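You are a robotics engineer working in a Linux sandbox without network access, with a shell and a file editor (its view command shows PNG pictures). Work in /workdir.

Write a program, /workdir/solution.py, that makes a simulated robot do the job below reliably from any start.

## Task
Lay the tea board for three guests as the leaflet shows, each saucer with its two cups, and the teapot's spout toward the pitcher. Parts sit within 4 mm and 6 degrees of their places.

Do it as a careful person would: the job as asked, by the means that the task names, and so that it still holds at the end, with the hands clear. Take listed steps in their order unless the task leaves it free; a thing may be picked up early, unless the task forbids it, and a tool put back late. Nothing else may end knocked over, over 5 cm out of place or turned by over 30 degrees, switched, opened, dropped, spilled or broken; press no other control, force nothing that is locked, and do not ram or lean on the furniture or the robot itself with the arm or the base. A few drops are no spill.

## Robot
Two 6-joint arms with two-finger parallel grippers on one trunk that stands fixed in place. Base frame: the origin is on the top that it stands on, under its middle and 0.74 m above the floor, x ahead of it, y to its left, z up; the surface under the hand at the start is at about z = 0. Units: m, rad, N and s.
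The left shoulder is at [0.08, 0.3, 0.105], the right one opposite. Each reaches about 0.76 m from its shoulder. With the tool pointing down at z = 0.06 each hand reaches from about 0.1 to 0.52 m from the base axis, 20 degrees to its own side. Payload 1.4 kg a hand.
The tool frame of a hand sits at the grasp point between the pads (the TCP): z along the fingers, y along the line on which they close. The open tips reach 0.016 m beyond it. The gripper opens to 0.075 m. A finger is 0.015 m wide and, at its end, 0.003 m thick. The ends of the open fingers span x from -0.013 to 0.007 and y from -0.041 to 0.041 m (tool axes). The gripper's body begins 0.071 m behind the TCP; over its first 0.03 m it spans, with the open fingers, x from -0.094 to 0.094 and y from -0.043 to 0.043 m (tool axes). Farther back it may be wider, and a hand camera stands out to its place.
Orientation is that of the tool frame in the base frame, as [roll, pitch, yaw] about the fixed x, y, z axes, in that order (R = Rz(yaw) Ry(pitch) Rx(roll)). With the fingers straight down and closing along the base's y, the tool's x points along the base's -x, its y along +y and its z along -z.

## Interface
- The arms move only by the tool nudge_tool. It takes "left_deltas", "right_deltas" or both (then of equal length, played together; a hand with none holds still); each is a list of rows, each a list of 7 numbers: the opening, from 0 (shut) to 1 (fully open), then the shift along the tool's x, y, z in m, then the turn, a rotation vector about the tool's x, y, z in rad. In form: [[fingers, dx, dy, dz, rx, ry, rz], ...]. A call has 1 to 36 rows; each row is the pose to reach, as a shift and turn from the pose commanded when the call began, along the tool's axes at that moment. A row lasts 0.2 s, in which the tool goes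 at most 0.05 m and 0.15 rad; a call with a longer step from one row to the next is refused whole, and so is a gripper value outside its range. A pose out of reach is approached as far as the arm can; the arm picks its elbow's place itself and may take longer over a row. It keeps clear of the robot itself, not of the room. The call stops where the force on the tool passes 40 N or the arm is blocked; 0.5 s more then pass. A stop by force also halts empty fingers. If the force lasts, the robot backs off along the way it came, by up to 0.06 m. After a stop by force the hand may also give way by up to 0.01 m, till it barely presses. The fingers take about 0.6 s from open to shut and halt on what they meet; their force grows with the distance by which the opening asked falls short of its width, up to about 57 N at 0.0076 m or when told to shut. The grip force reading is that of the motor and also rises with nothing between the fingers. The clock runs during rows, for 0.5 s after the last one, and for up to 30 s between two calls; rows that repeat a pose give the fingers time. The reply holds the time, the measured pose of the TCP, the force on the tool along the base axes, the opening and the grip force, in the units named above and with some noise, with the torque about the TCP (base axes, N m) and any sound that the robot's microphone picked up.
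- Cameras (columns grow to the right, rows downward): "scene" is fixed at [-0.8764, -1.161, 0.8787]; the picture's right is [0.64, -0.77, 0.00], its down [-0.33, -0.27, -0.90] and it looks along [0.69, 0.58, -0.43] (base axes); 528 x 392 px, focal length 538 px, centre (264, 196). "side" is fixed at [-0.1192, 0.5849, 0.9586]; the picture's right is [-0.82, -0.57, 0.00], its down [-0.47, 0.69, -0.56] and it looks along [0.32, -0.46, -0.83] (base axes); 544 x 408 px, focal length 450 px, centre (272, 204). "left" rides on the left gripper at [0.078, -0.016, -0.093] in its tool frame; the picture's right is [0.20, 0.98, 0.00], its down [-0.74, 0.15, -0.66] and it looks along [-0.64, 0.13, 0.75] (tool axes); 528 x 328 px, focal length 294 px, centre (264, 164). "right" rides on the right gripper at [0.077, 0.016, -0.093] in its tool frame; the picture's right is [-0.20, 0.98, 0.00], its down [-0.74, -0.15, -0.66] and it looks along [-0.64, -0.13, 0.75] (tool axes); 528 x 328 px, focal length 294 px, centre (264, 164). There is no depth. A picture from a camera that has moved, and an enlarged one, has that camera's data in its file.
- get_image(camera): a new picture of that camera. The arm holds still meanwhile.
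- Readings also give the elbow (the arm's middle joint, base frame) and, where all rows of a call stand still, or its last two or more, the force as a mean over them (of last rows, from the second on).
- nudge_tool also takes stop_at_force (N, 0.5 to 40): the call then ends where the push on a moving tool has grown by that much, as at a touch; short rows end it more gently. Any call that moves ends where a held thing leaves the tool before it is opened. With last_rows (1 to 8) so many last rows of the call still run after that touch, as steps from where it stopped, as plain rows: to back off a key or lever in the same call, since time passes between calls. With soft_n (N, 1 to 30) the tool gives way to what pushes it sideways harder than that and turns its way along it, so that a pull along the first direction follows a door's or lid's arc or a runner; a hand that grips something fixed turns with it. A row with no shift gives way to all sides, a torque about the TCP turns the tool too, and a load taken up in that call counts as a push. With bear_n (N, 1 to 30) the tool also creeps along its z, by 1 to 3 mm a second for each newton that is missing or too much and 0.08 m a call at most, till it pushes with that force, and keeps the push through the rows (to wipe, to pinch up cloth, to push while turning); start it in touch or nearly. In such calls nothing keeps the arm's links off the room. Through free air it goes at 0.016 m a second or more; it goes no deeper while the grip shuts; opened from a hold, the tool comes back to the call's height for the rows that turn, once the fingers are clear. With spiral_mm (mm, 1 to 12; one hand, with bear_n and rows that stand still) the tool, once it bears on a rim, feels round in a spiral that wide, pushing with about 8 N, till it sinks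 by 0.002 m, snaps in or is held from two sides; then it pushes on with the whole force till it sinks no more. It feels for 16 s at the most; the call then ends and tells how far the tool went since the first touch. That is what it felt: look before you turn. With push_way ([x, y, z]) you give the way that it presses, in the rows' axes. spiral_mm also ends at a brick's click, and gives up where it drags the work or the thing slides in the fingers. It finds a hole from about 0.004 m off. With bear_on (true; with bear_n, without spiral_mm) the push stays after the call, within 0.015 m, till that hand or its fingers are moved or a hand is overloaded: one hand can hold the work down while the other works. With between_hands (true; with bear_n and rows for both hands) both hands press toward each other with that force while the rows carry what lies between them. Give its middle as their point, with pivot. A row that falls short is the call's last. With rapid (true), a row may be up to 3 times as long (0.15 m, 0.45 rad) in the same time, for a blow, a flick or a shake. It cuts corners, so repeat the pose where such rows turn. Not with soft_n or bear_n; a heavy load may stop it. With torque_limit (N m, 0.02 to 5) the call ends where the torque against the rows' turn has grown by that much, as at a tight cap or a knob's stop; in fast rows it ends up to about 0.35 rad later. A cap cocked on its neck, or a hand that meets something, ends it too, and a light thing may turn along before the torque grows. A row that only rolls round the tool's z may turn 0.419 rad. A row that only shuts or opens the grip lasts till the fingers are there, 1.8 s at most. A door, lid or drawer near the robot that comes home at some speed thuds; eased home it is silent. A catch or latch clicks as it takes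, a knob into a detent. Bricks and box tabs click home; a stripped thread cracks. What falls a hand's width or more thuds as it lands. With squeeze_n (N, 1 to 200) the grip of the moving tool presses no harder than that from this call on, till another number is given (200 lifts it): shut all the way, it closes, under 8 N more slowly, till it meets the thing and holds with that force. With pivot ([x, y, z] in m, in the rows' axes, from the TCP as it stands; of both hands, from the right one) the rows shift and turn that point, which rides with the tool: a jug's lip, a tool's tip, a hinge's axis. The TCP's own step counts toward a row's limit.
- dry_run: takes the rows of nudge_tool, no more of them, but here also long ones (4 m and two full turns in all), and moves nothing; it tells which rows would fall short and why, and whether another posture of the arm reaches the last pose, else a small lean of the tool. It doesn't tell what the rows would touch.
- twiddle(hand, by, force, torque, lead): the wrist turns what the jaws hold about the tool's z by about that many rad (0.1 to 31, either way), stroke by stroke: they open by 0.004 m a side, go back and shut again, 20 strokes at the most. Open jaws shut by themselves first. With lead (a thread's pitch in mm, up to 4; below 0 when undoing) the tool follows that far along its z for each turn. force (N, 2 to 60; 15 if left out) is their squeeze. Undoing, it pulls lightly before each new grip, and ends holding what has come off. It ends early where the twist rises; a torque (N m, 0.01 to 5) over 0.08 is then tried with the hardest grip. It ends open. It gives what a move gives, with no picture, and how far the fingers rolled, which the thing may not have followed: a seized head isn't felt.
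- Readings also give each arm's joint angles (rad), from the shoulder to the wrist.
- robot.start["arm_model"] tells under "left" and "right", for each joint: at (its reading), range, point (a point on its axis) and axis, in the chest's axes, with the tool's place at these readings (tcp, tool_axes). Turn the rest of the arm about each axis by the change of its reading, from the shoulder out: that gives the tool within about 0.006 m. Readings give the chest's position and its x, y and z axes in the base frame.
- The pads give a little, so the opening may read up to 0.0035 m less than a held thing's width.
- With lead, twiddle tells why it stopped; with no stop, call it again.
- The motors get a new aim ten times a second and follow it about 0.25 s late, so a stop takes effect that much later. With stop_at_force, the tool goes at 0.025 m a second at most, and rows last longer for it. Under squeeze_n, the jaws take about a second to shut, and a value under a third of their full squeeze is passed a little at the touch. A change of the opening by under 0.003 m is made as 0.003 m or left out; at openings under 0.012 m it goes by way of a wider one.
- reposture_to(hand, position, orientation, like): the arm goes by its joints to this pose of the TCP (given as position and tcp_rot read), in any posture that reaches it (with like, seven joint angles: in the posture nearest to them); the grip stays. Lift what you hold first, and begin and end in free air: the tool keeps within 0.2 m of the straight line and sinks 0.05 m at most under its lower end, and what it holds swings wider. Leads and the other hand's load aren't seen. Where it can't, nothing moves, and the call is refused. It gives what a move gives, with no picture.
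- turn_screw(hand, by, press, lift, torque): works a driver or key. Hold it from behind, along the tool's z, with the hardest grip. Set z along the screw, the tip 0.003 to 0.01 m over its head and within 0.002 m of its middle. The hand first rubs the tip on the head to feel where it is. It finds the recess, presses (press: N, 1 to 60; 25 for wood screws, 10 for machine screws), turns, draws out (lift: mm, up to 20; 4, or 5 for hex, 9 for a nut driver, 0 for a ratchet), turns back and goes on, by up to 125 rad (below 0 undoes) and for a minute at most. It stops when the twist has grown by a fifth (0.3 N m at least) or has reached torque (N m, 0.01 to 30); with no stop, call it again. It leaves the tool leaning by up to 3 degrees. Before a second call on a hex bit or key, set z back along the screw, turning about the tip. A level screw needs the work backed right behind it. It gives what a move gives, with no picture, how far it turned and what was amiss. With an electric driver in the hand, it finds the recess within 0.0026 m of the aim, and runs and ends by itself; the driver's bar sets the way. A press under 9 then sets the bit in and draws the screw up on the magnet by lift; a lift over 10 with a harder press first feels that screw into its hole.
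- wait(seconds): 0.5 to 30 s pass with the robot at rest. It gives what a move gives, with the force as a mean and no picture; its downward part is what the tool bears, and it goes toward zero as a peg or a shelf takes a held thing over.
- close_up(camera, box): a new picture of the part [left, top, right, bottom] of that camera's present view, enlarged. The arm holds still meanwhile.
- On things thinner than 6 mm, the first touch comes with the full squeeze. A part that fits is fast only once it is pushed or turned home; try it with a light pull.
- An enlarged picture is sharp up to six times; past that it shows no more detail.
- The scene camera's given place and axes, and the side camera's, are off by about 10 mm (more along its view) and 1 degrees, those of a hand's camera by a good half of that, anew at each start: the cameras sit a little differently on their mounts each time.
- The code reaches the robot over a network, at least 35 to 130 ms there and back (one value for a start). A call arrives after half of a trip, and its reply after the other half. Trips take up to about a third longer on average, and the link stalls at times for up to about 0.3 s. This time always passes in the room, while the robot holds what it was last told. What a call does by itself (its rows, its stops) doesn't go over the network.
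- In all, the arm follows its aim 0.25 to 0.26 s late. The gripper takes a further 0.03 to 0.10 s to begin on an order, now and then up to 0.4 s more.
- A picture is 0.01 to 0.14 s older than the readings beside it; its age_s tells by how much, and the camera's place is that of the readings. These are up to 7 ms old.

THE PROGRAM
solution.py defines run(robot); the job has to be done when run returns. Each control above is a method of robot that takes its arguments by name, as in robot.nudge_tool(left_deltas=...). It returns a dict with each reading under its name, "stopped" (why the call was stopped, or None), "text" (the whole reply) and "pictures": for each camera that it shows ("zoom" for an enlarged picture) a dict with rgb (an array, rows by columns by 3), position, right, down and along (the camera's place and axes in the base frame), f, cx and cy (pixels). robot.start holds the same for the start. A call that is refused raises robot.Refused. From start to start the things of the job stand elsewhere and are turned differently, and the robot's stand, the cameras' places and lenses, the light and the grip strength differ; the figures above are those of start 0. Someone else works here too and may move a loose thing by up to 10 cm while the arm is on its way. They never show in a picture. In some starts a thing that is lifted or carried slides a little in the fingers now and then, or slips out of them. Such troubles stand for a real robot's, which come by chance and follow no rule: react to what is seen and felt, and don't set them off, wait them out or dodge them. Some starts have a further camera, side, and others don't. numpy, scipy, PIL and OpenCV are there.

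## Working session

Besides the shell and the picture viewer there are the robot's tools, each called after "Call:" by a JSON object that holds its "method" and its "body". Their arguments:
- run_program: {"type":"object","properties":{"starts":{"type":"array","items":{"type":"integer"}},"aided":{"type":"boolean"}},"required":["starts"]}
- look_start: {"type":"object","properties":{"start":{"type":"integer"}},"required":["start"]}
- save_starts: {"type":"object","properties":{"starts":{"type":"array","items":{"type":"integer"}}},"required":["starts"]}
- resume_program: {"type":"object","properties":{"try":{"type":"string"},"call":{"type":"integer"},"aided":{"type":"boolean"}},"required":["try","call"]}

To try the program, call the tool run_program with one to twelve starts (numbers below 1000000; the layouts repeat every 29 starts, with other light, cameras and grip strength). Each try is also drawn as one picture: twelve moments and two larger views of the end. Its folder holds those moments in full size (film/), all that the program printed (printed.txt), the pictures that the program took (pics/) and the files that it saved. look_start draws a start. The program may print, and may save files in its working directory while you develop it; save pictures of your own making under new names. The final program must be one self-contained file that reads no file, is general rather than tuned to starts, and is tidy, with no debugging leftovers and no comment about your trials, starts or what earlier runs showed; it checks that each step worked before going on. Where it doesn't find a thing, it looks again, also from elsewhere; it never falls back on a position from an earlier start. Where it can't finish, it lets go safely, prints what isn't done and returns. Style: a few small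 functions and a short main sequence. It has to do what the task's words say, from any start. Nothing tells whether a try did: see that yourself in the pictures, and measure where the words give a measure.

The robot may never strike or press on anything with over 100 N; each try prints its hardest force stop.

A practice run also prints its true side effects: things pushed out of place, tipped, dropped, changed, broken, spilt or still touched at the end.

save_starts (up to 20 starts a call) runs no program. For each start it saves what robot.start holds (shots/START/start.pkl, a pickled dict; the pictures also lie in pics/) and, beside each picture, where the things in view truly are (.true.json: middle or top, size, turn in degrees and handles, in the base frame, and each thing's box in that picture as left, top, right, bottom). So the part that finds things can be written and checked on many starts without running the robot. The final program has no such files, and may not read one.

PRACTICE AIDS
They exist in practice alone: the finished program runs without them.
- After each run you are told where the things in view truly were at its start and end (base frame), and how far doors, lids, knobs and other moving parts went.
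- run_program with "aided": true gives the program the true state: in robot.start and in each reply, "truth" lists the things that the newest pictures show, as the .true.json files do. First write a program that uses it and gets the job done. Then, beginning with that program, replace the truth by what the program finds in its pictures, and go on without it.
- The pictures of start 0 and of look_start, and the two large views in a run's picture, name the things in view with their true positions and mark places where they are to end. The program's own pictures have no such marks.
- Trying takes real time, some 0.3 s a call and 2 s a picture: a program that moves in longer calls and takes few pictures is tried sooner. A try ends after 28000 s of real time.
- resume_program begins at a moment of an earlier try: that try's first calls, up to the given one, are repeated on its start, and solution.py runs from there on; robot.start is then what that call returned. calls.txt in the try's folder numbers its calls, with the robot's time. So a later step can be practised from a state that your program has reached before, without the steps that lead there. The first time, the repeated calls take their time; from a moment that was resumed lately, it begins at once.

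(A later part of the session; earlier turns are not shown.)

```bash
cd /workdir/dev; cat hooks.py; wc -l src/*
```

```text
# ---------------------------------------------------------------- development hooks
import os, pickle, resource, time, traceback
START = int(os.getcwd().rpartition("start")[2]) if "start" in os.getcwd() else 0; INJECT = 1000 <= START < 2000; LIMIT = 2600 if INJECT else 1900 if START < 2000 else 900 if START < 3000 else 2600
np.set_printoptions(precision=1, suppress=True, linewidth=200)
cv2.setNumThreads(1)
DEV = dict(calls=0, t=0.0, log=None, tracks=[], votes={})


def say(*a):
    if DEV["log"] is None: DEV["log"] = open("log.txt", "w")
    if DEV["tracks"]: print("      see", *DEV["tracks"], file=DEV["log"]); DEV["tracks"].clear()
    if a != ("",): print(f"[{DEV['calls']} {DEV['t']:.0f}s]", *a, flush=True, file=DEV["log"])


def mmdeg(T): return step_of(T) / spread(MM, DEG)
def short(n): return "".join(w[0] for w in n.split()) if " " in n else n
def tilt_of(G): return round(np.arctan2(-G[2, 0], -G[2, 2]) / DEG)


def note(tag, *a):
    if tag == "track":
        t, seen, counts, options, k, start = a; m, turn, shifts, _ = options[k]
        fmt = lambda m: "/".join(f"{x * 100:.0f}" if c else "-" for x, c in zip(m, counts))
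        was = start[1][t.filter.members.index(t)]["local"]
        extra = f"<{'T' if not np.allclose(turn, np.eye(4)) else 'W'}{shifts}:{fmt(options[0][0])}{mmdeg(inv(was) @ t.local)}>" if shifts else ""
        DEV["tracks"].append(f"{'' if seen else '!'}{short(t.name)}:{'/'.join(f'{c:.0f}' for c in counts)}={fmt(m)}{extra}")
    elif tag == "cameras": say("CAMERAS", *[(c.name, mmdeg(inv(c.nominal) @ c.local)) for c in a[0]])
    elif tag == "drag": say("DRAG", a[0].name, a[1][0], a[1][1][-1][:2, 3] * 1e3 if a[1][1] else "")
    elif tag == "shove": say("SHOVE", a[0].name, *([f"{a[1][0]:.1f}", a[1][1][0].side, "tip", (a[0].pose @ a[1][1][1] @ TIP)[:3, 3] * 1e3, "way", a[1][1][2][:2, 3] * 1e3] if a[1][1] else ["none"]))
    elif tag == "righting":
        t, m = a; ang = lambda v: round(np.arccos(np.clip(v, -1, 1)) / DEG)
        say("RIGHT", t.name, ang(t.up[2]), t.middle * 1e3, *(["none"] if m.cost == np.inf else [f"{m.cost:.1f}", m.arm.side, f"w{m.kind.width:.0f}", ang(-(t.pose @ m.pick)[2, 2]), ">", ang(-(m.spot @ m.grip)[2, 2]), "up", ang((m.spot @ inv(t.kind.rest))[2, 2]), m.spot[:2, 3] * 1e3]))
    elif tag == "fallen" and a[1] > 0.5: DEV["tracks"].append(f"{'f' if a[0].fallen else 'S'}{np.arccos(a[0].up[2].clip(-1, 1)) / DEG:.0f}:{a[1]:.2f}*{a[2]}")
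    elif tag == "seated": say("seated?", a[0].name, a[1], *[f"{c}/{h:.2f}/{f:.2f}" for c, h, f in a[2]])
    elif tag == "inspected":
        say("INSPECT", *[f"{short(t.name)}:{DEV['votes'].get(t)}" for t in a[1]]); DEV["votes"] = {}
        for t, s in a[1].items():
            if s < 0: say("LOST", t.name)
    elif tag == "vote": DEV["votes"][a[0]] = DEV["votes"].get(a[0], "") + ("." if a[1] is None else "+" if a[2] else "x" if a[1] else "!")
    elif tag == "play":
        arm, steps, options, r = a
        if r["stopped"] or "spiral_mm" in options or "reach" in r["text"]: say("STOP", (r["stopped"] or "")[:60], "|", "".join(l for l in r["text"].split("\n") if "out of reach" in l)[62:130])
    elif tag == "plan":
        t, here, there, m = a
        if m.cost == np.inf: return say("PLAN none", t.name, [min(c.min() for c in e.values()) for e in (here, there)], t.pose[:3, 3] * 1e3)
        say("PLAN", t.name, f"{m.cost:.1f}", m.arm.side, "tilt", tilt_of(t.pose @ m.pick), tilt_of((t.target if m.spot is None else m.spot) @ m.grip), "at", t.pose[:3, 3] * 1e3, "" if m.spot is None else ("spot", m.spot[:2, 3] * 1e3))
    elif tag == "route":
        level = max(len(list(a[2](*leg))) for leg in zip(a[1], a[1][1:]))
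        if level > 1: say("route tight", level, len(a[1]))
    elif tag == "grasp":
        arm, t, m = a; say("grasp", arm.miss(t.pose @ m, PINCH) / spread(MM, DEG))
    elif tag in ("lower", "down"):
        arm, t, h = a; say("blocked" if tag == "down" and not t.fits(1.2, t.kind.drop * MM) else tag, arm.miss(h, t.local) / spread(MM, DEG), "F", np.array(DEV["last"][arm.side + "_ft_force"]), f"gap {arm.gap * 1e3:.1f}", "stray", t.stray * 1e3)
    elif tag == "centred": say("centred", a[1].stray * 1e3, mmdeg(inv(a[1].target) @ a[1].pose), "F", np.array(DEV["last"][a[0].side + "_ft_force"]))
    elif tag == "circle": say("   circle", f"{a[1] * 1e3:.1f}", a[2][:3] * 1e3, a[3] / spread(MM, DEG), "F", np.array(DEV["last"][a[0].side + "_ft_force"]))
    elif tag == "placed":
        arm, t = a; say("PLACED" if t.is_seated() else "PUT" if t.parent else "ASIDE", t.name, *[mmdeg(inv(t.target) @ t.pose), "stray", t.stray * 1e3] if t.parent else "")
    elif tag == "stopped": say("STOPPED", traceback.format_exc()[-900:])
    elif tag == "lip": DEV["tracks"].append(f"lip{3 * a[0].argmax() - 30}:{a[0].max():.0f}/{a[0][9:12].max():.0f}")
    elif tag == "trouble": say("TROUBLE", a[0])
    elif tag == "find" and DEV["calls"] > 70: say("find", a[1].name, f"{a[2]:.2f}", a[3], a[4], a[5][:3, 3] * 1e3)


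class Recorder:
    def __init__(self, robot):
        self.robot, self.start, self.Refused = robot, robot.start, robot.Refused
        self.file = open("rec.pkl", "wb"); self.dump("start", {}, robot.start)
    def dump(self, name, kw, r):
        light = dict(r, pictures={c: {k: v for k, v in p.items() if k != "rgb"} for c, p in r.get("pictures", {}).items()})
        pickle.dump((name, kw, light), self.file); self.file.flush()
    def __getattr__(self, name):
        def call(**kw):
            if DEV["tracks"]: say("")
            r = getattr(self.robot, name)(**kw); DEV["calls"] += 1; DEV["t"] = r.get("time", DEV["t"])
            if name == "nudge_tool": DEV["last"] = r
            DEV["truth"] = r.get("truth", [])
            self.dump(name, kw, r)
            if DEV["t"] > LIMIT: raise TimeoutError("dev limit")
            return r
        return call


def event(*a):
    if "events" not in DEV: DEV["events"] = open("events.pkl", "wb")
    pickle.dump((DEV["calls"], *a), DEV["events"]); DEV["events"].flush()


def logged(cls, name, describe):
    plain = getattr(cls, name)
    def call(self, *a, **k):
        if not DEV.get("inside"): event(name, *describe(self, *a, **k))
        DEV["inside"] = DEV.get("inside", 0) + 1
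        try: return plain(self, *a, **k)
        finally: DEV["inside"] -= 1
    setattr(cls, name, call)


def dump_look(job, arm, first):
    if "looks" not in DEV: DEV["looks"] = open("looks.pkl", "wb")
    for a in job.arms: a.assume(a.q)
    pickle.dump(dict(call=first, last=DEV["calls"], side=arm.side, gap=arm.gap, hand=arm.pose, load=arm.load and arm.load.name, poses={t.name: t.pose for t in job.world.known()},
                     cameras={c.name: c.pose for c in (arm.camera, *job.cameras)}, links={a.side: (a.foot.pose @ a.chain.links, a.hand.pose, a.gap) for a in job.arms}, leaflet=job.world.fixtures[-1][1]), DEV["looks"]); DEV["looks"].flush()


plain_look = Job.look
def dumped_look(job, arm, *a, **k):
    first = DEV["calls"] + 1
    try: return plain_look(job, arm, *a, **k)
    finally: dump_look(job, arm, first)
Job.look = dumped_look
logged(Job, "look", lambda job, arm, *w, **k: (arm.side, [t.name for t in w], k, [t.name for t in job.parts if t.placed]))
logged(Job, "search", lambda job, t: (t.name,))
logged(Job, "inspect", lambda job: ())
logged(Thing, "hold", lambda t, hand, level, grip: (t.name, t.filter.members.index(hand), level, grip))
logged(Thing, "release", lambda t, support: (t.name, bool(support)))
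logged(Thing, "lose", lambda t: (t.name, t.local))
plain_views = Job.views_of
def dumped_views(job, *a):
    for view in plain_views(job, *a):
        first = DEV["calls"]
        try: yield view
        finally: dump_look(job, view.stances[0][0], first)
Job.views_of = dumped_views
plain_run = run
def run(robot):
    t0 = time.time()
    try: plain_run(Recorder(robot))
    except Exception: say(traceback.format_exc()); print("CRASH", traceback.format_exc()[-200:])
    say("END real", round(time.time() - t0), "cpu", round(time.process_time()), "rss", resource.getrusage(0).ru_maxrss // 1024)


def dump_state(job):
    F = job.world.filter; index = {id(m): k for k, m in enumerate(F.members)}
    keep = ("local", "errors", "q", "links", "known", "placed", "held", "fallen", "seen_at", "table_hue")
    return dict(cov=F.cov.copy(), cameras=[c.name for c in job.cameras], leaflet=job.world.fixtures[3][1], arms=[(a.reading, a.gap, a.opening) for a in job.arms], busy=job.busy and job.busy.side,
                members=[dict({k: v for k, v in vars(m).items() if k in keep}, parent=index.get(id(m.parent))) for m in F.members])


NAME = {'drip pan':'pan','bamboo grate':'grate','clay teapot':'teapot','teapot infuser':'infuser','clay lid':'lid','sharing pitcher':'pitcher','copper strainer':'strainer','tool block':'block','bamboo scoop':'scoop','pot brush':'brush'}
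def truth_of(thing): return next(((t["centre"], t["tilt"]) for t in DEV.get("truth", []) if NAME.get(t["name"], t["name"].replace("oblong ", "")) == thing.name), None)
plain_search = Job.search
def dumped_search(job, thing):
    if "searches" not in DEV: DEV["searches"] = open("searches.pkl", "wb")
    say("SEARCH", thing.name); pickle.dump(dict(call=DEV["calls"], name=thing.name, state=dump_state(job)), DEV["searches"]); DEV["searches"].flush()
    try: return plain_search(job, thing)
    finally: say("FOUND" if thing.known else "NOT FOUND", thing.name, thing.middle * 1e3, round(np.arccos(thing.up[2].clip(-1, 1)) / DEG), "seat" if thing.parent else "fallen" if thing.fallen else "table", "truth", truth_of(thing))
Job.search = dumped_search

if INJECT:
    RNG = np.random.default_rng(START)
    pools = (["infuser", "pitcher"], ["block", "scoop", "teapot", "lid", "strainer", "brush"], ["green aroma cup", "white aroma cup"], ["green tasting cup", "white tasting cup", "white saucer"])
    DROPS = {str(RNG.choice(p)) for p in pools} | {str(RNG.choice(pools[1]))}
    plain_put, plain_hold = Job.put, Job.take
    def put(job, arm):
        thing, W = arm.load, job.world
        if thing.name not in DROPS: return plain_put(job, arm)
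        DROPS.remove(thing.name); relief = Relief(W.solids(but=thing)); over = RNG.random() < 0.4; spots = free_spots(W, thing, relief, np.eye(4)); want = RNG.uniform(40, 90) * DEG
        spots = spots[np.abs(spots[:, 1, 3] - job.board.pose[1, 3]) < 0.42]
        for k in range(1200):
            at = thing.target[:3, 3] + [*RNG.uniform(-.07, .07, 2), 0] if over and k < 600 else spots[RNG.integers(len(spots)), :3, 3]
            pose = flat(*at[:2], 0, RNG.uniform(0, 2 * np.pi)) @ spin(X_AXIS, want * (1 - k % 600 / 900)) @ spin(Z_AXIS, RNG.uniform(0, 2 * np.pi)) @ thing.kind.rest; skin = moved(pose, thing.shape.skin)
            hand = shift(z=0.04 + (relief.widened[relief.cells(skin)][:, 3] - skin[:, 2]).max()) @ pose @ inv(thing.local)
            if hand[2, 2] > -0.3: continue
            q = arm.joints(hand)
            if leeway(q) > 0.15 and arm.sign * q[0] > -0.8 and relief.room(arm.cloud(q, arm.body(FULL_GAP)), 0.02, arm) > 0.014: break
        else: return plain_put(job, arm)
        job.travel(arm, q); arm.assume(arm.q); say("INJECT drop", thing.name, "over" if over else "", thing.middle * 1e3); thing.lose(); arm.load = None; arm.grip(FULL_GAP)
        raise Failed("injected drop")
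    Job.put = put
    plain_thing_hold = Thing.hold
    def hold(thing, *a):
        plain_thing_hold(thing, *a)
        if RNG.random() < 0.25 and not thing.fallen:
            off = np.array([RNG.uniform(-4, 4), 0, RNG.uniform(-5, 2), 0, RNG.uniform(-10, 10), 0]); say("INJECT slide", thing.name, off)
            thing.local = PINCH @ pose_of(off * spread(MM, DEG)) @ inv(PINCH) @ thing.local; thing.filter.reset(thing.span, thing.play())
    Thing.hold = hold


def roll_of(t): return round(np.arctan2(t.pose[2, 1], t.pose[2, 0]) / DEG)
if 2000 <= START < 2100:
    TRIALS = [(54, 18), (40, 14), (70, 25), (54, 34)]
    def lay(job):
        global attitudes
        t = job.world.things["scoop"]; plain = attitudes; rng = np.random.default_rng(START)
        for p in job.parts: p.placed = p is not t
        for n in range(12):
            roll, height = TRIALS[(START + n // 3) % 4]; sign = rng.choice([-1, 1])
            def attitudes(thing):
                for turn, h, drawback in ((sign * roll * DEG, height * MM, 0), (0, 0, 9)):
                    attitude = pose_of(np.r_[0, 0, 0, turn * thing.pose[:3, 2]]) @ shift(*-thing.middle) @ thing.pose
                    attitude[2, 3] += h - moved(attitude, np.vstack(thing.shape.lumps))[:, 2].min()
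                    yield attitude, drawback
            try:
                job.free_hand()
                if not t.known: job.search(t)
                before = roll_of(t); move = plan_righting(job.world, job.arms, t)
                if move.cost == np.inf: break
                at = roll_of(type("T", (), dict(pose=move.spot)))
                with suppress(Failed): job.take(t, move); job.put_aside(move.arm, move.spot)
                job.free_hand(); t.lose(); job.search(t); say("ROLL", roll, height, "from", before, "let go", at, "now", roll_of(t), "off", (t.middle - move.spot[:3, 3]) * 1e3)
            except Failed as e: say("TROUBLE", e)
        raise Missing("trial over")
    Job.lay = lay


def drop_on_way(job, arm, goal, rng, where=None):
    """opens the fingers part way along the route"""
    thing = arm.load; route = np.vstack([arm.q, plan_route(job.world, arm, goal)]); q = np.vstack([np.linspace(a, b, 60) for a, b in zip(route, route[1:])])
    at = (arm.links(q)[:, 6] @ thing.local)[:, :3, 3]; far = np.r_[0, np.cumsum(np.linalg.norm(np.diff(at, axis=0), axis=1))]
    k = np.searchsorted(far, rng.uniform(0.1, 0.95) * far[-1]) if where is None else where(at)
    arm.follow(*route[1:1 + k // 60], q[k]); arm.assume(arm.q); say("INJECT drop", thing.name, thing.middle * 1e3); thing.lose(); arm.load = None; arm.grip(FULL_GAP)
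    raise Failed("injected drop")


if 2100 <= START < 2200 or 3000 <= START < 4000:
    RNG = np.random.default_rng(START); plain_put = Job.put; EDGE = START < 3000
    NAMES = list(table_setting(Filter()))[1:]
    DROPS = ["grate"] * 2 + [f"{c} saucer" for c in ("green", "white", "blue")] * 2 if EDGE else [*map(str, RNG.choice(NAMES, 6, replace=False)), *["scoop"] * (START % 2)]
    def put(job, arm):
        thing = arm.load
        if thing.name not in DROPS: return plain_put(job, arm)
        DROPS.remove(thing.name); goal = arm.joints(shift(z=thing.kind.depth * MM + 0.015) @ thing.target @ inv(thing.local))
        def edge(at):
            x, y, _ = np.abs(moved(inv(job.board.pose), at)).T; return np.abs(np.maximum(x - 0.1, y - 0.18) - 0.012).argmin()
        drop_on_way(job, arm, goal, RNG, edge if EDGE else None)
    Job.put = put
    if EDGE:
        plain_lay, plain_advance = Job.lay, Job.advance
        def lay(job):
            job.parts = [p for p in job.parts if p.name in ("pan", "grate") or "saucer" in p.name]
            job.world.due = lambda: max((p for p in job.parts if not p.placed), key=lambda p: p.fallen)
            plain_lay(job); raise Missing("trial over")
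        def advance(job, part, in_turn):
            if part.fallen and not getattr(part, "shoved", 0) and (shove := plan_shove(job.world, job.arms, part)):
                job.drag(part, *shove); part.shoved = 1; return
            part.shoved = 0; plain_advance(job, part, in_turn)
        Job.lay, Job.advance = lay, advance
   103 src/p1_math.py
   213 src/p2_shapes.py
    89 src/p2b_models.py
    42 src/p3_kin.py
   185 src/p4_vision.py
   131 src/p5_filter.py
   631 src/p6_world.py
   168 src/p7_arm.py
   345 src/p8_plan.py
   338 src/p9_job.py
  2245 total
```

```bash
cd /workdir/dev; cat src/p8_plan.py
```

```text
# ---------------------------------------------------------------- planning

SCAN = ([[(turn + 22) * DEG, 0, 0, 1.4, -0.7, -1.57] for turn in (85, 46, 7, -32, -70)]
        + [[(turn - 22) * DEG, 0, 0, 1.4, 0.7, 1.57] for turn in (-45, -9, 27, 63, 99)])
PARK = SCAN[-1]
PRESS = 3.5 * MM


class Relief:
    """The obstacles' heights over the table, widened by each of several margins."""
    CELL, CORNER, SIZE = 2.5 * MM, np.array([-0.4, -1.1]), np.array([560, 880])
    MARGINS = np.array([0.3, 1, 2, 3, 4, 6, 8])

    def __init__(self, solids):
        layers = []
        for cloud in (moved(pose, cloud) for shape, pose in solids for cloud in shape.clouds):
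            cells = np.round((cloud[:, :2] - self.CORNER) / self.CELL * 16).astype(np.int32)
            levels = np.linspace(cloud[:, 2].min(), cloud[:, 2].max(), int(np.ptp(cloud[:, 2]) / (3 * MM)) + 2)
            layers += [(top, cv2.convexHull(cells[cloud[:, 2] >= level])) for level, top in zip(levels, levels[1:])]
        self.heights = np.zeros(self.SIZE[::-1], np.float32)
        for top, outline in sorted(layers, key=lambda layer: layer[0]):
            cv2.fillConvexPoly(self.heights, outline, top, shift=4)
        discs = (np.hypot(*np.mgrid[-8:9, -8:9]) <= r + 0.3 for r in self.MARGINS)
        self.widened = np.dstack([cv2.dilate(self.heights, disc.astype(np.uint8)) for disc in discs])

    def cells(self, points):
        cells = np.clip(((points[..., :2] - self.CORNER) / self.CELL + 0.5).astype(int), 0, self.SIZE - 1)
        return cells[..., 1], cells[..., 0]

    def room(self, clouds, below, arm=None):
        """How far each cloud of points is to the side of whatever comes within `below` of its height."""
        clear = (clouds[..., 2:] - below > self.widened[self.cells(clouds)]).all(-2)
        if arm:
            parked = shift(0.06, -0.3 * arm.sign) @ spin(Z_AXIS, -arm.sign * PARK[0])
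            gaps = PARKED_ARM.distance(moved(inv(parked), clouds[..., ::7, :]))
            clear &= gaps.min(-1)[..., None] > self.MARGINS * self.CELL
        return (clear * self.MARGINS).max(-1) * self.CELL


def ways_out(arm, posture):
    """Postures above a posture, and above and nearer to the arm's foot."""
    hand = arm.links(posture)[6]
    inward = arm.base[:2, 3] - hand[:2, 3]
    inward -= unit(inward) * min(np.linalg.norm(inward), 0.3)
    up = np.maximum(np.arange(0.1, 0.33, 0.04) - hand[2, 3], 0.02)
    hands = [shift(*share * inward, up) @ hand for share in (0, 0.25, 1)] + [standoff(hand)[None]]
    folded = [[posture[0], -0.2, -0.2, 1.4, 0, posture[5]]]
    return np.clip(np.vstack([arm.joints(np.vstack(hands)), folded]), LIMITS[0] + 0.03, LIMITS[1] - 0.03)


def plan_route(world, arm, goal):
    """Postures that lead the arm and its load over everything to the goal posture."""
    relief, body = Relief(world.solids(but=arm.load)), arm.body(max(arm.gap, arm.opening * FULL_GAP))
    if arm.load:
        body = np.vstack([body, moved(arm.load.local, arm.load.shape.skin)])
    postures = np.vstack([arm.q, goal, ways_out(arm, arm.q), ways_out(arm, goal)])
    hands = arm.links(postures)[:, 6, :3, 3]
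    costs = 0.15 + np.abs(postures - postures[:, None]).max(-1) + 2 * np.linalg.norm(hands - hands[:, None], axis=-1)

    def tolls(i, j):
        """What a leg costs for each margin from things and table that it doesn't keep; less is asked near the ends."""
        q = np.linspace(postures[i], postures[j], int(np.abs(postures[i] - postures[j]).max() / 0.04) + 4)
        cloud, away = arm.cloud(q, body), arm.links(q)[:, 6, :3, 3] - hands[:2, None]
        for margin, toll in ((0.02, 2), (0.012, 4), (0.006, 8), (0.0025, 30)):
            margins = np.minimum(0.3 * np.linalg.norm(away, axis=-1).min(0), margin)
            floor = np.minimum(2 * np.linalg.norm(away[..., :2], axis=-1).min(0), 0.005 + 4 * margin) - 3 * MM
            room = np.minimum(relief.room(cloud, margins[:, None, None], arm), arm.headroom(q))
            tight = (room < margins - 2 * MM) | (cloud[..., 2].min(1) < floor)
            if not tight.any():
                return
            yield toll * (1 + tight.sum() / 10)

    checked = set()
    while True:
        route, onward = [0], dijkstra(costs, indices=1, return_predecessors=True)[1]
        while route[-1] != 1:
            route.append(onward[route[-1]])
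        leg = next((leg for leg in zip(route, route[1:]) if leg not in checked), None)
        if leg is None:
            note("route", arm, route, tolls)
            return postures[route[1:]]
        checked |= {leg, leg[::-1]}
        costs[leg] = costs[leg[::-1]] = costs[leg] + sum(tolls(*leg))


def lookouts(world, arms, point):
    """Postures that have a point in a camera's picture, best in its middle, from different sides: (arm, posture)."""
    relief, options = Relief(world.solids()), []
    turns, tilts = np.arange(0, 360, 20)[:, None] * DEG, np.arange(-20, 51, 10) * DEG
    aims = shift(*point) @ spin(Z_AXIS, turns) @ spin(Y_AXIS, np.pi - tilts)
    for arm, (right, down) in product(arms, ((0, 0), (-0.14, -0.06), (0.14, -0.06), (0, -0.1))):
        postures = arm.joints(aims @ shift(*-(arm.camera.local @ shift(right, down, 0.3))[:3, 3]))
        easy = (leeway(postures) > 0.05) & (arm.headroom(postures) > 0.012) & (arm.sign * postures[..., 0] > -1.2)
        for i, j in np.argwhere(easy):
            drawback = tilts[j] + 0.02 / leeway(postures[i, j]) + 10 * np.hypot(right, down)
            options.append((drawback, turns[i, 0], arm, postures[i, j]))
    chosen = []
    for _, turn, arm, posture in sorted(options, key=lambda option: option[0]):
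        if all(np.cos(turn - other) < 0.7 for other in chosen):
            if relief.room(arm.cloud(posture, arm.body(FULL_GAP)), 0.03, arm) > 0.019:
                chosen.append(turn)
                yield arm, posture


def effort(arm, hands, gap, lift, relief, most=2000, below=0.5 * MM):
    """How awkward each of the hand's poses is, with its ways in and out; infinite where it can't be had.

    The poses are tried for room, the easiest first, until `most` have some."""
    ways = np.stack([hands, standoff(hands, 0.4), standoff(hands), shift(z=lift) @ hands]).reshape(4, -1, 4, 4)
    near = np.flatnonzero(leeway(arm.joints(ways[0])) > 0.005)
    postures = arm.joints(ways[:, near])
    headroom = arm.headroom(postures).min(0)
    slack = leeway(postures).min(0) * (headroom > 0)
    tilt, across = np.arccos(-ways[0, near, 2, 2].clip(-1, 1)), np.maximum(-arm.sign * postures[0, :, 0] - 0.8, 0)
    strain = 0.02 / np.maximum(slack, 1e-9) + 0.4 * tilt ** 2 + across + 200 * np.maximum(0.012 - headroom, 0)
    for tried in arm.tried:
        strain += 0.8 * np.exp(-np.sum(((ways[0, near] - tried) / [0.6, 0.6, 0.6, 0.04]) ** 2, (1, 2)))
    cost, body = np.full(ways.shape[1], np.inf), arm.body(gap)
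    for k in np.argsort(strain)[:np.sum(slack > 0.005)]:
        if room := relief.room(arm.cloud(postures[:3, k], body), below, arm).min():
            cost[near[k]], most = strain[k] + 2.5 * MM / room, most - 1
        if not most:
            break
    return cost.reshape(hands.shape[:-2])


@dataclass
class Move:
    """An arm takes a thing at `pick` and sets it down, held at `grip`, on its seat or else at `spot`."""
    cost: float
    arm: Arm
    pick: np.ndarray
    level: np.ndarray
    grip: np.ndarray
    spot: np.ndarray = None
    kind: Kind = None


def best_move(arm, picks, first, grips, last, spot=None):
    """The easiest move, from the efforts of the grips at both of its ends."""
    costs = first.min(0) + last.min(0)
    k = costs.argmin()
    i, j = first[:, k].argmin(), last[:, k].argmin()
    return Move(costs[k], arm, picks[i, k], grips[i % len(grips), k], grips[j, k], spot)


def room_at(thing, poses, relief):
    """How far the thing would be from everything else at each of these poses."""
    return relief.room(moved(poses, thinned(thing.shape.skin, 12 * MM)) * [1, 1, 0], -0.1 * MM)


def free_spots(world, thing, relief, attitude):
    """Poses, in random order, in which the thing can be set down on bare table, well away from its edges."""
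    x, y, yaw = np.random.default_rng(0).uniform([0.12, -0.4, 0], [0.52, 0.4, 2 * np.pi], (3000, 3)).T
    spots, due = flat(x, y, 0, yaw) @ attitude, world.due()
    apart = (due is thing) | (np.hypot(x - due.middle[0], y - due.middle[1]) > 0.17)
    return spots[apart & (room_at(thing, spots, relief) > 0.014) & (np.abs(y - world.things["board"].pose[1, 3]) < 0.55)]


def nearest_spot(world, arm):
    """A spot on the table where an arm can easily set down what it holds."""
    thing, relief = arm.load, Relief(world.solids(but=arm.load))
    rest, gap = thing.kind.rest, thing.kind.free_gap
    thing.turn(min(thing.kind.alike, key=lambda turn: (rest @ inv(thing.local @ turn))[2, 2]))
    lowest = moved(rest @ inv(thing.local), arm.body(gap))[:, 2].min()
    spots = shift(z=max(-lowest, 0)) @ free_spots(world, thing, relief, rest)
    costs = effort(arm, shift(z=4 * MM) @ spots @ inv(thing.local), gap, 0.02, relief, most=200)
    if not np.isfinite(costs).any():
        raise Failed(f"there is no room for the {thing.name}")
    return spots[np.argmin(costs + 2 * np.linalg.norm(spots[:, :3, 3] - thing.middle, axis=1))]


def surroundings(world, thing):
    """What the open hand keeps clear of as it takes a thing: the thing too, unless it may overhang the fingers."""
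    overhangs = thing.toppled or thing.kind.stick and thing.parent
    itself = [] if overhangs else [(thing.shape, shift(z=2 * MM) @ thing.pose)]
    return Relief(world.solids(but=thing) + itself)


def snugness(arm, thing, grips):
    """How much more awkward than the best each grip is, by the room that the resting thing leaves the open hand."""
    rest, body = thing.kind.rest, arm.body(thing.kind.open_gap)
    room = Relief([(thing.shape, shift(z=2 * MM) @ rest)]).room(moved(rest @ grips, body), 0.5 * MM)
    costs = 2.5 * MM / np.maximum(room, 1 * MM)
    return np.where(room > 1 * MM, costs - costs.min(), np.inf)


def plan_move(world, arms, thing, aside=False):
    """The move that takes the thing to its seat or, failing that, to a spot from where one does."""
    if thing.toppled:
        return plan_righting(world, arms, thing)
    kind, relief, around = thing.kind, Relief(world.solids(but=thing)), surroundings(world, thing)
    grips, _ = kind.grips()
    picks, drawbacks = kind.grips((0, -0.5, 0.5, -1, 1) if kind.lean else (0,))
    here = {arm: effort(arm, thing.pose @ picks, kind.open_gap, thing.way_up, around) + drawbacks for arm in arms}
    there = {arm: effort(arm, shift(z=kind.drop * MM) @ thing.target @ grips, kind.free_gap, 0.055, relief)
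             for arm in arms}
    best = min((best_move(arm, picks, here[arm], grips, there[arm]) for arm in arms), key=lambda move: move.cost)
    best.cost = np.inf if aside else best.cost

    def leg(spot, ends):
        """The easiest move between a spot and the place where the grips have the efforts `ends`."""
        moves = []
        for arm in arms:
            some = np.argsort(ends[arm].min(0))[:min(12, np.isfinite(ends[arm].min(0)).sum())]
            costs = effort(arm, spot @ grips[:, some], kind.free_gap, 0.02, relief, most=4)
            if np.isfinite(costs).any():
                moves.append(best_move(arm, picks[:, some], ends[arm][:, some], grips[:, some], costs, spot))
        return min(moves, key=lambda move: move.cost, default=None)

    later = {arm: there[arm] + snugness(arm, thing, grips[0]) for arm in arms}
    least = sum(min(costs.min() for costs in ends.values()) for ends in (here, later)) + 1.6
    for spot in free_spots(world, thing, relief, kind.rest)[:400] if best.cost > least else []:
        second = leg(spot, later)
        first = second and second.cost + 1 < best.cost and leg(spot, here)
        if first and first.cost + second.cost + 0.6 < best.cost:
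            best, first.cost = first, first.cost + second.cost + 0.6
        if best.cost < least + 0.3:
            break
    note("plan", thing, here, there, best)
    return best


def attitudes(thing):
    """Poses in which a toppled thing is let go, with drawbacks: upright, turned so that it tips on, or as it lies."""
    kind, angle, axis = thing.kind, np.arccos(thing.up[2].clip(-1, 1)), unit(np.cross(thing.up + 1e-9, [0, 0, 1]))
    axes = (spin(Z_AXIS, np.arange(0, 360, 30) * DEG) @ thing.pose)[:, :3, 0] if angle > 160 * DEG else [axis]
    tall = thing.shape.high[2] > 0.55 * kind.width * MM and not kind.stick
    if kind.stick:
        partly = [(54 * DEG, thing.pose[:3, 2] * np.copysign(1, thing.pose[:3, 2] @ axis), 0.018, 2)]
    elif tall:
        partly = [(75 * DEG, other, 0, 2) for other in axes if angle > 100 * DEG]
    else:
        partly = [(0.6 * angle, other, 0.01 + 0.005 * angle, 2) for other in axes]
    for turn, axis, height, drawback in [(angle, axis, 0, 0), *partly, (0, axis, 0, 4 if tall else 7)]:
        attitude = pose_of(np.r_[0, 0, 0, turn * axis]) @ shift(*-thing.middle) @ thing.pose
        attitude[2, 3] += height - moved(attitude, np.vstack(thing.shape.lumps))[:, 2].min()
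        yield attitude, drawback + 50 * moved(attitude, thing.shape.middle[None])[0, 2]


def plan_righting(world, arms, thing):
    """The move that stands a toppled thing up, or gets it to where it can be stood up."""
    relief, moves = Relief(world.solids(but=thing)), [Move(np.inf, *[None] * 4)]
    gap = thing.kind.free_gap if thing.kind.stick else FULL_GAP
    clasps, body = list(thing.kind.clasps(thing.shape)), thinned(arms[0].body(gap), 10 * MM)
    *turned, (unturned, _) = options = list(attitudes(thing))

    def over_table(attitude, grips):
        return grips[moved(attitude @ grips, body)[..., 2].min(-1) > 0]

    def ease_of_turning(spot):
        return min(effort(arm, spot @ turning, gap, 0.02, relief, most=2).min(initial=np.inf) for arm in arms)

    turning = np.vstack([over_table(attitude, over_table(unturned, grips))
                         for attitude, _ in turned for _, grips in clasps])
    for attitude, drawback in options:
        spots = free_spots(world, thing, relief, attitude)[:80]
        later = drawback + np.array([ease_of_turning(spot) if attitude is unturned else 0.0 for spot in spots])
        good = later < later.min(initial=np.inf) + 0.4
        spots, later = spots[good], later[good]
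        for arm, (kind, grips) in product(arms, clasps):
            grips = over_table(attitude, grips)
            picks = effort(arm, thing.pose @ grips, kind.open_gap, thing.way_up, relief)
            picks += 3 * np.abs((thing.pose @ grips)[:, 2, 1])
            for k in np.argsort(picks)[:min(20, np.isfinite(picks).sum() * len(spots))]:
                costs = picks[k] + later + effort(arm, spots @ grips[k], kind.free_gap, 0.02, relief, most=3)
                moves.append(Move(costs.min(), arm, *[grips[k]] * 3, spots[costs.argmin()], kind))
    best = min(moves, key=lambda move: move.cost)
    note("righting", thing, best)
    return best


def fingertips(points):
    """The poses of a shut hand whose tips are just over one of these points."""
    turn, lean, tilt = np.mgrid[0:360:15, -30:31:15, -30:61:10].reshape(3, -1, 1) * DEG
    x, y, z = np.transpose(points)
    height = z + 1 * MM + 5.5 * MM * np.abs(np.sin(tilt)) + 2.6 * MM * np.abs(np.sin(lean))
    return (flat(x, y, height, turn) @ spin(X_AXIS, lean) @ spin(Y_AXIS, np.pi - tilt) @ inv(TIP)).reshape(-1, 4, 4)


def plan_drag(world, arms, thing, move):
    """How fingertips, pressed onto a thing, drag it to where it is far easier to take: (arm, press, way), or None."""
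    kind, relief, best = thing.kind, Relief(world.solids(but=thing)), (np.inf, None)
    if thing.parent or thing.fallen or not kind.hollows:
        return None
    if move.cost < np.inf:
        best = effort(move.arm, thing.pose @ move.pick, kind.open_gap, 0.02, relief) - 1, None
    presses, grips = inv(kind.rest) @ fingertips([(x * MM, 0, z * MM) for x, z in kind.hollows]), kind.grips()[0]
    presses = presses[thing.shape.distance(moved(presses, thinned(arms[0].body(0), 4 * MM))).min(-1) > 0]
    at_start = {arm: effort(arm, thing.pose @ presses, 0, 0.02, relief) for arm in arms}
    for turn, far in product(np.arange(0, 360, 20) * DEG, (0.03, 0.06, 0.09)):
        way = shift(*np.outer([np.cos(turn), np.sin(turn)], np.linspace(0, far, 5))) @ thing.pose
        room = room_at(thing, way, relief)
        if room.min() < min(room[0], 0.005) or room[-1] < 0.007 or way[-1, 0, 3] < 0.12:
            continue
        taking = min(effort(arm, way[-1] @ grips, kind.open_gap, 0.02, relief, most=20).min() for arm in arms)
        for arm in arms:
            some = np.argsort(at_start[arm])[:20]
            costs = np.max([at_start[arm][some], *effort(arm, way[[2, 4], None] @ presses[some], 0, 0.02, relief)], 0)
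            option = costs.min() + taking + 3 * far, (arm, presses[some[costs.argmin()]], way[-1] @ inv(way[0]))
            best = min(best, option, key=lambda option: option[0])
    note("drag", thing, best)
    return best[1]


def openings(world, thing, relief):
    """How a thing can slide toward open table: (gain, direction, distance). Loose things in its way give."""
    skin, crowding = moved(thing.pose, thing.shape.skin), cv2.GaussianBlur(relief.heights.clip(0, 0.08), (0, 0), 16)
    havens = np.mgrid[0.15:0.44:0.02, -0.36:0.37:0.02].reshape(2, -1).T + [0, world.things["board"].pose[1, 3]]
    havens, far = havens[crowding[relief.cells(havens)] < 4 * MM], np.arange(0, 0.125, 0.01)
    tolls = [np.inf] * len(world.fixtures)
    tolls += [0.25 if other.support and not other.parent else np.inf for other in world.known(but=thing)]
    for direction in spin(Z_AXIS, np.arange(0, 360, 20) * DEG)[:, :3, 0]:
        points = skin + far[:, None, None] * direction
        gaps = np.transpose([shape.distance(moved(inv(pose), points + [0, 0, 2 * MM])).min(1)
                             for shape, pose in world.solids(but=thing)])
        met = np.maximum.accumulate(gaps < gaps[0].clip(max=6 * MM) - 2 * MM)
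        remote = np.linalg.norm(points.mean(1)[:, None, :2] - havens, axis=-1).min(1)
        costs = 70 * crowding[relief.cells(points)].mean(1) + 15 * remote + 3 * far + np.where(met, tolls, 0).sum(1)
        yield costs[0] - costs.min(), direction, far[costs.argmin()]


def plan_shove(world, arms, thing):
    """How shut fingers push a loose thing to where it is less hemmed in: (arm, their pose on it, way), or None."""
    if thing.parent or not thing.fallen and world.neighbour(thing) is not thing:
        return None
    relief, around, best = Relief(world.solids(but=thing)), Relief(world.solids()), (np.inf, None)
    foot = thing.middle * [1, 1, 0]
    skin = moved(thing.pose, np.vstack(thing.shape.clouds)) - foot
    for gain, direction, far in sorted(openings(world, thing, relief), key=lambda option: -option[0]):
        if gain < 0.1 or 1 - 2 * gain > best[0]:
            break
        section = skin[np.abs(np.cross(skin, direction)[:, 2]) < 5 * MM]
        low, high = section[:, 2].min(), section[:, 2].max()
        for z, behind, arm in product(np.linspace(low + 3 * MM, high - 6 * MM, 3), (0.012, 0.022), arms):
            back = (section[section[:, 2] > z] @ direction).min(initial=0) - behind
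            hands, way = fingertips([foot + back * direction + [0, 0, z]]), direction * (far + behind)
            costs = effort(arm, hands, 0, 0.02, around, most=10)
            for k in np.flatnonzero(np.isfinite(costs)):
                onward = effort(arm, shift(*np.outer(way, [0.25, 0.5, 0.75, 1])) @ hands[k], 0, 0.02, relief)
                shove = arm, inv(thing.pose) @ shift(z=PRESS) @ hands[k], shift(*way)
                best = min(best, (max(costs[k], *onward) + 40 * (z - low) - 2 * gain, shove), key=lambda o: o[0])
    note("shove", thing, best)
    return best[1]
```

```bash
cd /workdir/dev; cat src/p9_job.py
```

```text
# ---------------------------------------------------------------- the job

AIM_TO_TAKE = np.array([2 * MM, 2 * MM, 2 * MM, 2 * DEG, 2 * DEG, 2 * DEG])
AIM_TO_PUT = np.array([0.9 * MM, 0.9 * MM, 2.5 * MM, 1 * DEG, 1 * DEG, 0.8 * DEG])
PATIENCE = 32
TRIES_TO_ENTER = np.array([(0, 0), (0, 0), (1, 1), (-1, -1), (1, -1), (-1, 1)]) * 1.5 * MM


def mirrored(arm, posture):
    return np.array(posture) * [arm.sign, 1, 1, 1, arm.sign, arm.sign]


class Job:
    """The steps of the job. One arm works at a time, while the other is parked."""

    def __init__(self, robot):
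        self.robot, self.world = robot, World()
        self.arms = [Arm(robot, self.world.filter, side) for side in ("left", "right")]
        self.board, *self.parts = self.world.things.values()
        self.busy, self.cameras = None, []

    def travel(self, arm, posture):
        """Takes an arm to a posture, with the other one out of its way."""
        if self.busy not in (None, arm):
            self.park()
        self.busy = arm
        arm.follow(*plan_route(self.world, arm, posture))

    def park(self):
        if self.busy:
            self.travel(self.busy, mirrored(self.busy, PARK))
        self.busy = None

    def look(self, arm, *watched, anew=False, closely=False):
        """Refines what is near by new pictures. Fails if a watched thing, or one on the table, is not there."""
        views = [arm.look()]
        if closely:
            views += [camera.close_up(watched[0].middle, 0.1, self.arms) for camera in self.cameras]
        seen = {thing: self.world.track(views, thing, anew and thing in watched)
                for thing in self.world.near(arm.pose[:3, 3], watched)}
        for thing in seen:
            missed = seen[thing] is False and not any(seen[other] for other in seen if other.parent is thing)
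            if missed and thing.held:
                raise Failed(f"the {thing.name} has shifted in the fingers")
            if missed and (thing in watched or thing.parent is None):
                thing.lose()
                self.world.find([thing], views[:1], 0.45)
                if not arm.load or thing in watched:
                    raise Failed(f"the {thing.name} is not where it was")

    def survey(self):
        """Sweeps both cameras over the table and finds the board, the leaflet and the parts."""
        world, views = self.world, []
        for arm in self.arms:
            world.check_fingers(arm)
            for posture in SCAN:
                arm.follow(mirrored(arm, posture))
                views.append(arm.look())
            arm.opening, arm.camera.table_hue = 1.0, table_hue(views[-len(SCAN):])
        world.find([self.board], views)
        if not self.board.known:
            self.search(self.board)
        world.find_leaflet(views)
        for least in (0.55, 0.25):
            world.find([part for part in self.parts if not part.known], views, least)

    def enlist_cameras(self):
        """Locates the room's cameras by the board. Those that show it well give a second sight of each seat."""
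        for name in sorted(self.robot.start["pictures"].keys() & {"scene", "side"}):
            camera = Camera(self.world.filter, self.robot, name, np.r_[0.008, 0.008, 0.02, [0.8 * DEG] * 3])
            views = (camera.close_up(self.board.middle, reach, self.arms) for reach in (0.5, 0.2))
            if all(self.world.refine([view], self.board)[view][1] > 0.55 for view in views):
                self.cameras.append(camera)
        note("cameras", self.cameras)

    def views_of(self, point, sides):
        """Pictures of a point from several sides, taken as they are asked for."""
        for arm, posture in islice(lookouts(self.world, self.arms, point), sides):
            self.travel(arm, posture)
            yield arm.look()

    def search(self, thing):
        """Looks for a thing from where it last was outward, and from three sides wherever there is a clue to it."""
        world, middle = self.world, self.board.pose[:3, 3]
        last = middle if thing.seen_at is None else thing.seen_at[:3, 3]
        sweep = [np.array([x, middle[1] + y, 0]) for y in np.arange(-0.6, 0.7, 0.2) for x in (0.1, 0.3, 0.5, 0.7)]
        sweep.sort(key=lambda point: np.linalg.norm(point - last))
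        aims, followed = [(last, 3, 0.08, [])], []
        aims += [(point, sides, reach, []) for sides, reach in ((1, 0), (2, np.inf)) for point in sweep]
        while aims and not thing.known:
            point, sides, reach, earlier = aims.pop(0)
            views = [*self.views_of(point * [1, 1, 0], sides), *earlier][:sides]
            if thing.support and thing.support.known and not is_apart(point, [thing.target[:3, 3]], min(reach, 0.1)):
                world.find_seated(thing, views)
            clues = world.clues(thing, views) if views and not thing.known else []
            if near := [clue for clue in clues if not is_apart(clue, [point], reach)]:
                world.identify(thing, views, near)
            aims[:0] = [(clue, 3, 0.08, views) for clue in clues if is_apart(clue, followed + near, 0.05)]
            followed += clues
        if not thing.known:
            raise Missing(f"the {thing.name} is not to be seen")

    def approach(self, arm, thing, pose, gap):
        """Brings the hand to a pose on a thing, and looks at the thing twice on the way."""
        arm.opening = gap / FULL_GAP
        arm.tried.append(thing.pose @ pose)
        self.travel(arm, arm.joints(standoff(thing.pose @ pose)))
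        self.look(arm, thing, anew=True)
        relief = surroundings(self.world, thing) if gap else Relief(self.world.solids(but=thing))
        off = length(step_of(inv(arm.pose) @ standoff(thing.pose @ pose)))
        if off > 0.7 or effort(arm, thing.pose @ pose, gap, thing.way_up, relief, below=-MM) == np.inf:
            raise Failed(f"the {thing.name} has to be taken in another way")
        if off > 0.15:
            arm.glide(standoff(thing.pose @ pose))
        try:
            arm.glide(standoff(thing.pose @ pose, 0.4))
            self.look(arm, thing)
            arm.glide(thing.pose @ pose, 0.3)
            arm.creep(thing.pose @ pose, PINCH, AIM_TO_TAKE, 3)
            note("grasp", arm, thing, pose)
            if np.linalg.norm(arm.miss(thing.pose @ pose, PINCH)[:3]) > 4 * MM:
                raise Failed(f"the fingers can't get at the {thing.name}")
        except Failed:
            arm.withdraw()
            raise

    def take(self, thing, move):
        """Picks a thing up."""
        arm, kind, lift = move.arm, move.kind or thing.kind, thing.way_up
        self.approach(arm, thing, move.pick, kind.open_gap)
        arm.grip(0, kind.squeeze)
        if abs(arm.gap - (kind.width - 1) * MM) > 5 * MM:
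            arm.grip(kind.open_gap)
            arm.withdraw()
            thing.lose()
            raise Failed(f"the fingers missed the {thing.name}")
        arm.load, arm.held_gap = thing, arm.gap
        thing.hold(arm.hand, move.level, move.grip)
        arm.glide(shift(z=lift) @ arm.pose)

    def drag(self, thing, arm, press, way):
        """Moves a thing with shut fingers, which come down on it or beside it, to where it can be taken."""
        self.approach(arm, thing, inv(thing.pose) @ shift(z=6 * MM) @ thing.pose @ press, 0)
        hand = shift(z=-PRESS) @ thing.pose @ press
        arm.glide(hand, 0.2)
        arm.glide(way @ hand, 0.25)
        arm.glide(shift(z=0.02) @ arm.pose)
        thing.local = way @ thing.local
        thing.lose()

    def put(self, arm):
        """Sets the held thing into its seat."""
        thing = arm.load
        rim, drop = thing.kind.depth * MM, thing.kind.drop * MM
        short_of = drop + min(rim / 2, 4 * MM)

        def hand(height, aside=(0, 0)):
            return shift(*aside, height) @ thing.target @ inv(thing.local)

        arm.tried.append(hand(drop))
        self.travel(arm, arm.joints(hand(rim + 0.015)))
        self.look(arm, thing, thing.support, anew=True, closely=True)
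        relief = Relief(self.world.solids(but=thing))
        if effort(arm, hand(short_of), thing.kind.free_gap, 0, relief, below=-MM) == np.inf:
            raise Failed(f"the {thing.name} has slid too far in the fingers")
        if length(step_of(inv(arm.pose) @ hand(rim + 0.015))) > 1.5:
            self.travel(arm, arm.joints(hand(rim + 0.015)))
        for tries, aside in enumerate(TRIES_TO_ENTER):
            arm.glide(hand(rim + 0.004, aside))
            self.look(arm, thing, thing.support, closely=True)
            arm.creep(hand(rim + 0.003, aside), thing.local, AIM_TO_PUT, 5)
            note("lower", arm, thing, hand(0))
            if arm.lower(hand(rim - 4.5 * MM, aside), thing.local, wriggle=True):
                for height in (*np.arange(rim - 0.01, drop + 0.003, -0.014), drop - 1 * MM):
                    if not arm.lower(shift(z=-arm.miss(hand(height), thing.local)[2]) @ arm.pose, thing.local):
                        break
            self.look(arm, thing, thing.support, closely=True)
            note("down", arm, thing, hand(drop))
            if thing.fits(1.2, drop) or tries and thing.fits(1.0, short_of):
                self.centre(arm)
                return self.let_go(arm, thing.support)
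            arm.glide(shift(z=0.004 - arm.miss(hand(rim), thing.local)[2]) @ arm.pose)
        raise Failed(f"the {thing.name} does not go into its seat")

    def centre(self, arm):
        """Draws a thing that is held in its seat, and the stack under it, toward their place on the board."""
        thing = arm.load
        for _ in range(3):
            if len(thing.stack) > 1 and np.linalg.norm(thing.stray) > 1.5 * MM:
                arm.glide(shift(*-thing.stray) @ arm.pose)
                for part in thing.stack:
                    part.loosen(part.play())
                self.look(arm, thing, thing.support, closely=True)
                note("centred", arm, thing)

    def put_aside(self, arm, spot):
        """Sets the held thing down on the table."""
        thing = arm.load
        self.travel(arm, arm.joints(shift(z=0.02) @ spot @ inv(thing.local)))
        with suppress(Failed):
            self.look(arm, thing)
        arm.glide(shift(z=0.005) @ spot @ inv(thing.local))
        arm.glide(shift(z=-1 * MM) @ spot @ inv(thing.local), 0.2)
        self.let_go(arm, None)

    def let_go(self, arm, support):
        """Opens the fingers, draws the hand back and looks at what it has set down."""
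        thing, arm.load = arm.load, None
        arm.assume(arm.q)
        thing.release(support)
        arm.grip(max(thing.kind.free_gap, arm.held_gap + 12 * MM))
        arm.withdraw()
        self.look(arm, thing, anew=True, closely=bool(support))
        note("placed", arm, thing)

    def free_hand(self):
        """Sets down what a failed step has left in the hand, or takes a shut hand up."""
        arm = self.busy
        if arm and arm.load:
            self.put_aside(arm, nearest_spot(self.world, arm))
        elif arm and arm.opening == 0:
            arm.withdraw()
            arm.grip(FULL_GAP)

    def carry(self, thing, move):
        """Makes a move. What had toppled is then looked at afresh."""
        toppled = thing.toppled
        self.take(thing, move)
        if move.spot is None:
            return self.put(move.arm)
        try:
            self.put_aside(move.arm, move.spot)
        finally:
            if toppled and not thing.held:
                thing.lose()

    def advance(self, part, in_turn):
        """Does the next thing that brings a part nearer to its seat, where it goes only in its turn."""
        world, arms = self.world, self.arms
        thing = world.top_of(part)
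        move = plan_move(world, arms, thing, aside=thing is not part or not in_turn)
        if move.cost > 4.5 and (drag := plan_drag(world, arms, thing, move)):
            return self.drag(thing, *drag)
        if move.cost > 8 and (shove := plan_shove(world, arms, thing)):
            return self.drag(thing, *shove)
        if move.cost == np.inf:
            thing = world.neighbour(thing)
            move = plan_move(world, arms, thing, aside=True)
        if move.cost == np.inf:
            thing.lose()
            raise Failed(f"no hand can take the {thing.name}")
        self.carry(thing, move)

    def step(self):
        """Works on the first part that is not in place, or on one that has fallen."""
        self.free_hand()
        for thing in self.world.things.values():
            if not thing.known:
                self.search(thing)
        part = self.world.due()
        if not part.is_seated():
            self.advance(part, in_turn=all(other.placed for other in self.parts[:self.parts.index(part)]))
        part.placed = part.is_seated()

    def lay(self):
        """Brings the parts to their seats in order, and tries again where a step fails."""
        best, setbacks, trouble = 0, 0, "a part does not sit right"
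        while (done := sum(part.placed for part in self.parts)) < len(self.parts):
            if done > best:
                best, setbacks = done, 0
                for arm in self.arms:
                    arm.tried.clear()
            if (setbacks := setbacks + 1) > PATIENCE:
                raise Failed(f"gave up: {trouble}")
            try:
                self.step()
            except Missing:
                raise
            except Failed as failure:
                trouble = failure
                note("trouble", trouble)

    def overviews(self):
        """Pictures of both halves of the board, by the hands' cameras and by the room's."""
        halves = moved(self.board.pose, np.array([[0, 0.09, 0.04], [0, -0.09, 0.04]]))
        for half in halves:
            yield from self.views_of(half, 3)
        self.park()
        for camera, half in product(self.cameras, halves):
            yield camera.close_up(half, 0.13, self.arms)

    def inspect(self):
        """Looks over the laid board. A part is lost if most views show it out of its place."""
        votes = dict.fromkeys(self.parts, 0)
        for view in self.overviews():
            self.world.track([view], self.board)
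            for part in self.parts:
                part.placed = False
                seen = self.world.track([view], part)
                good = seen and part.is_seated(allowance=1.3)
                note("vote", part, seen, good)
                votes[part] += 0 if seen is None else 1 if good else -1
                if not part.is_seated():
                    part.bed()
                part.placed = True
        for part in self.parts:
            if votes[part] < 0:
                part.lose()
        note("inspected", self, votes)

    def finish(self):
        """Lets go of anything that is still held, takes the hands clear and tells what is left."""
        with suppress(Failed):
            self.free_hand()
        with suppress(Failed):
            if self.busy and self.busy.load:
                self.busy.glide(shift(z=-0.3) @ self.busy.pose, stop_at_force=12)
                self.let_go(self.busy, None)
        with suppress(Failed):
            self.park()
        left = [part.name for part in self.parts if not part.placed]
        print("Not in place: " + ", ".join(left) if left else "The tea board is laid.")


def run(robot):
    job = Job(robot)
    try:
        job.survey()
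        job.enlist_cameras()
        for _ in range(3):
            job.lay()
            job.inspect()
            if all(part.placed for part in job.parts):
                break
    except Exception as trouble:
        note("stopped")
        print("Stopped:", trouble)
    job.finish()
```

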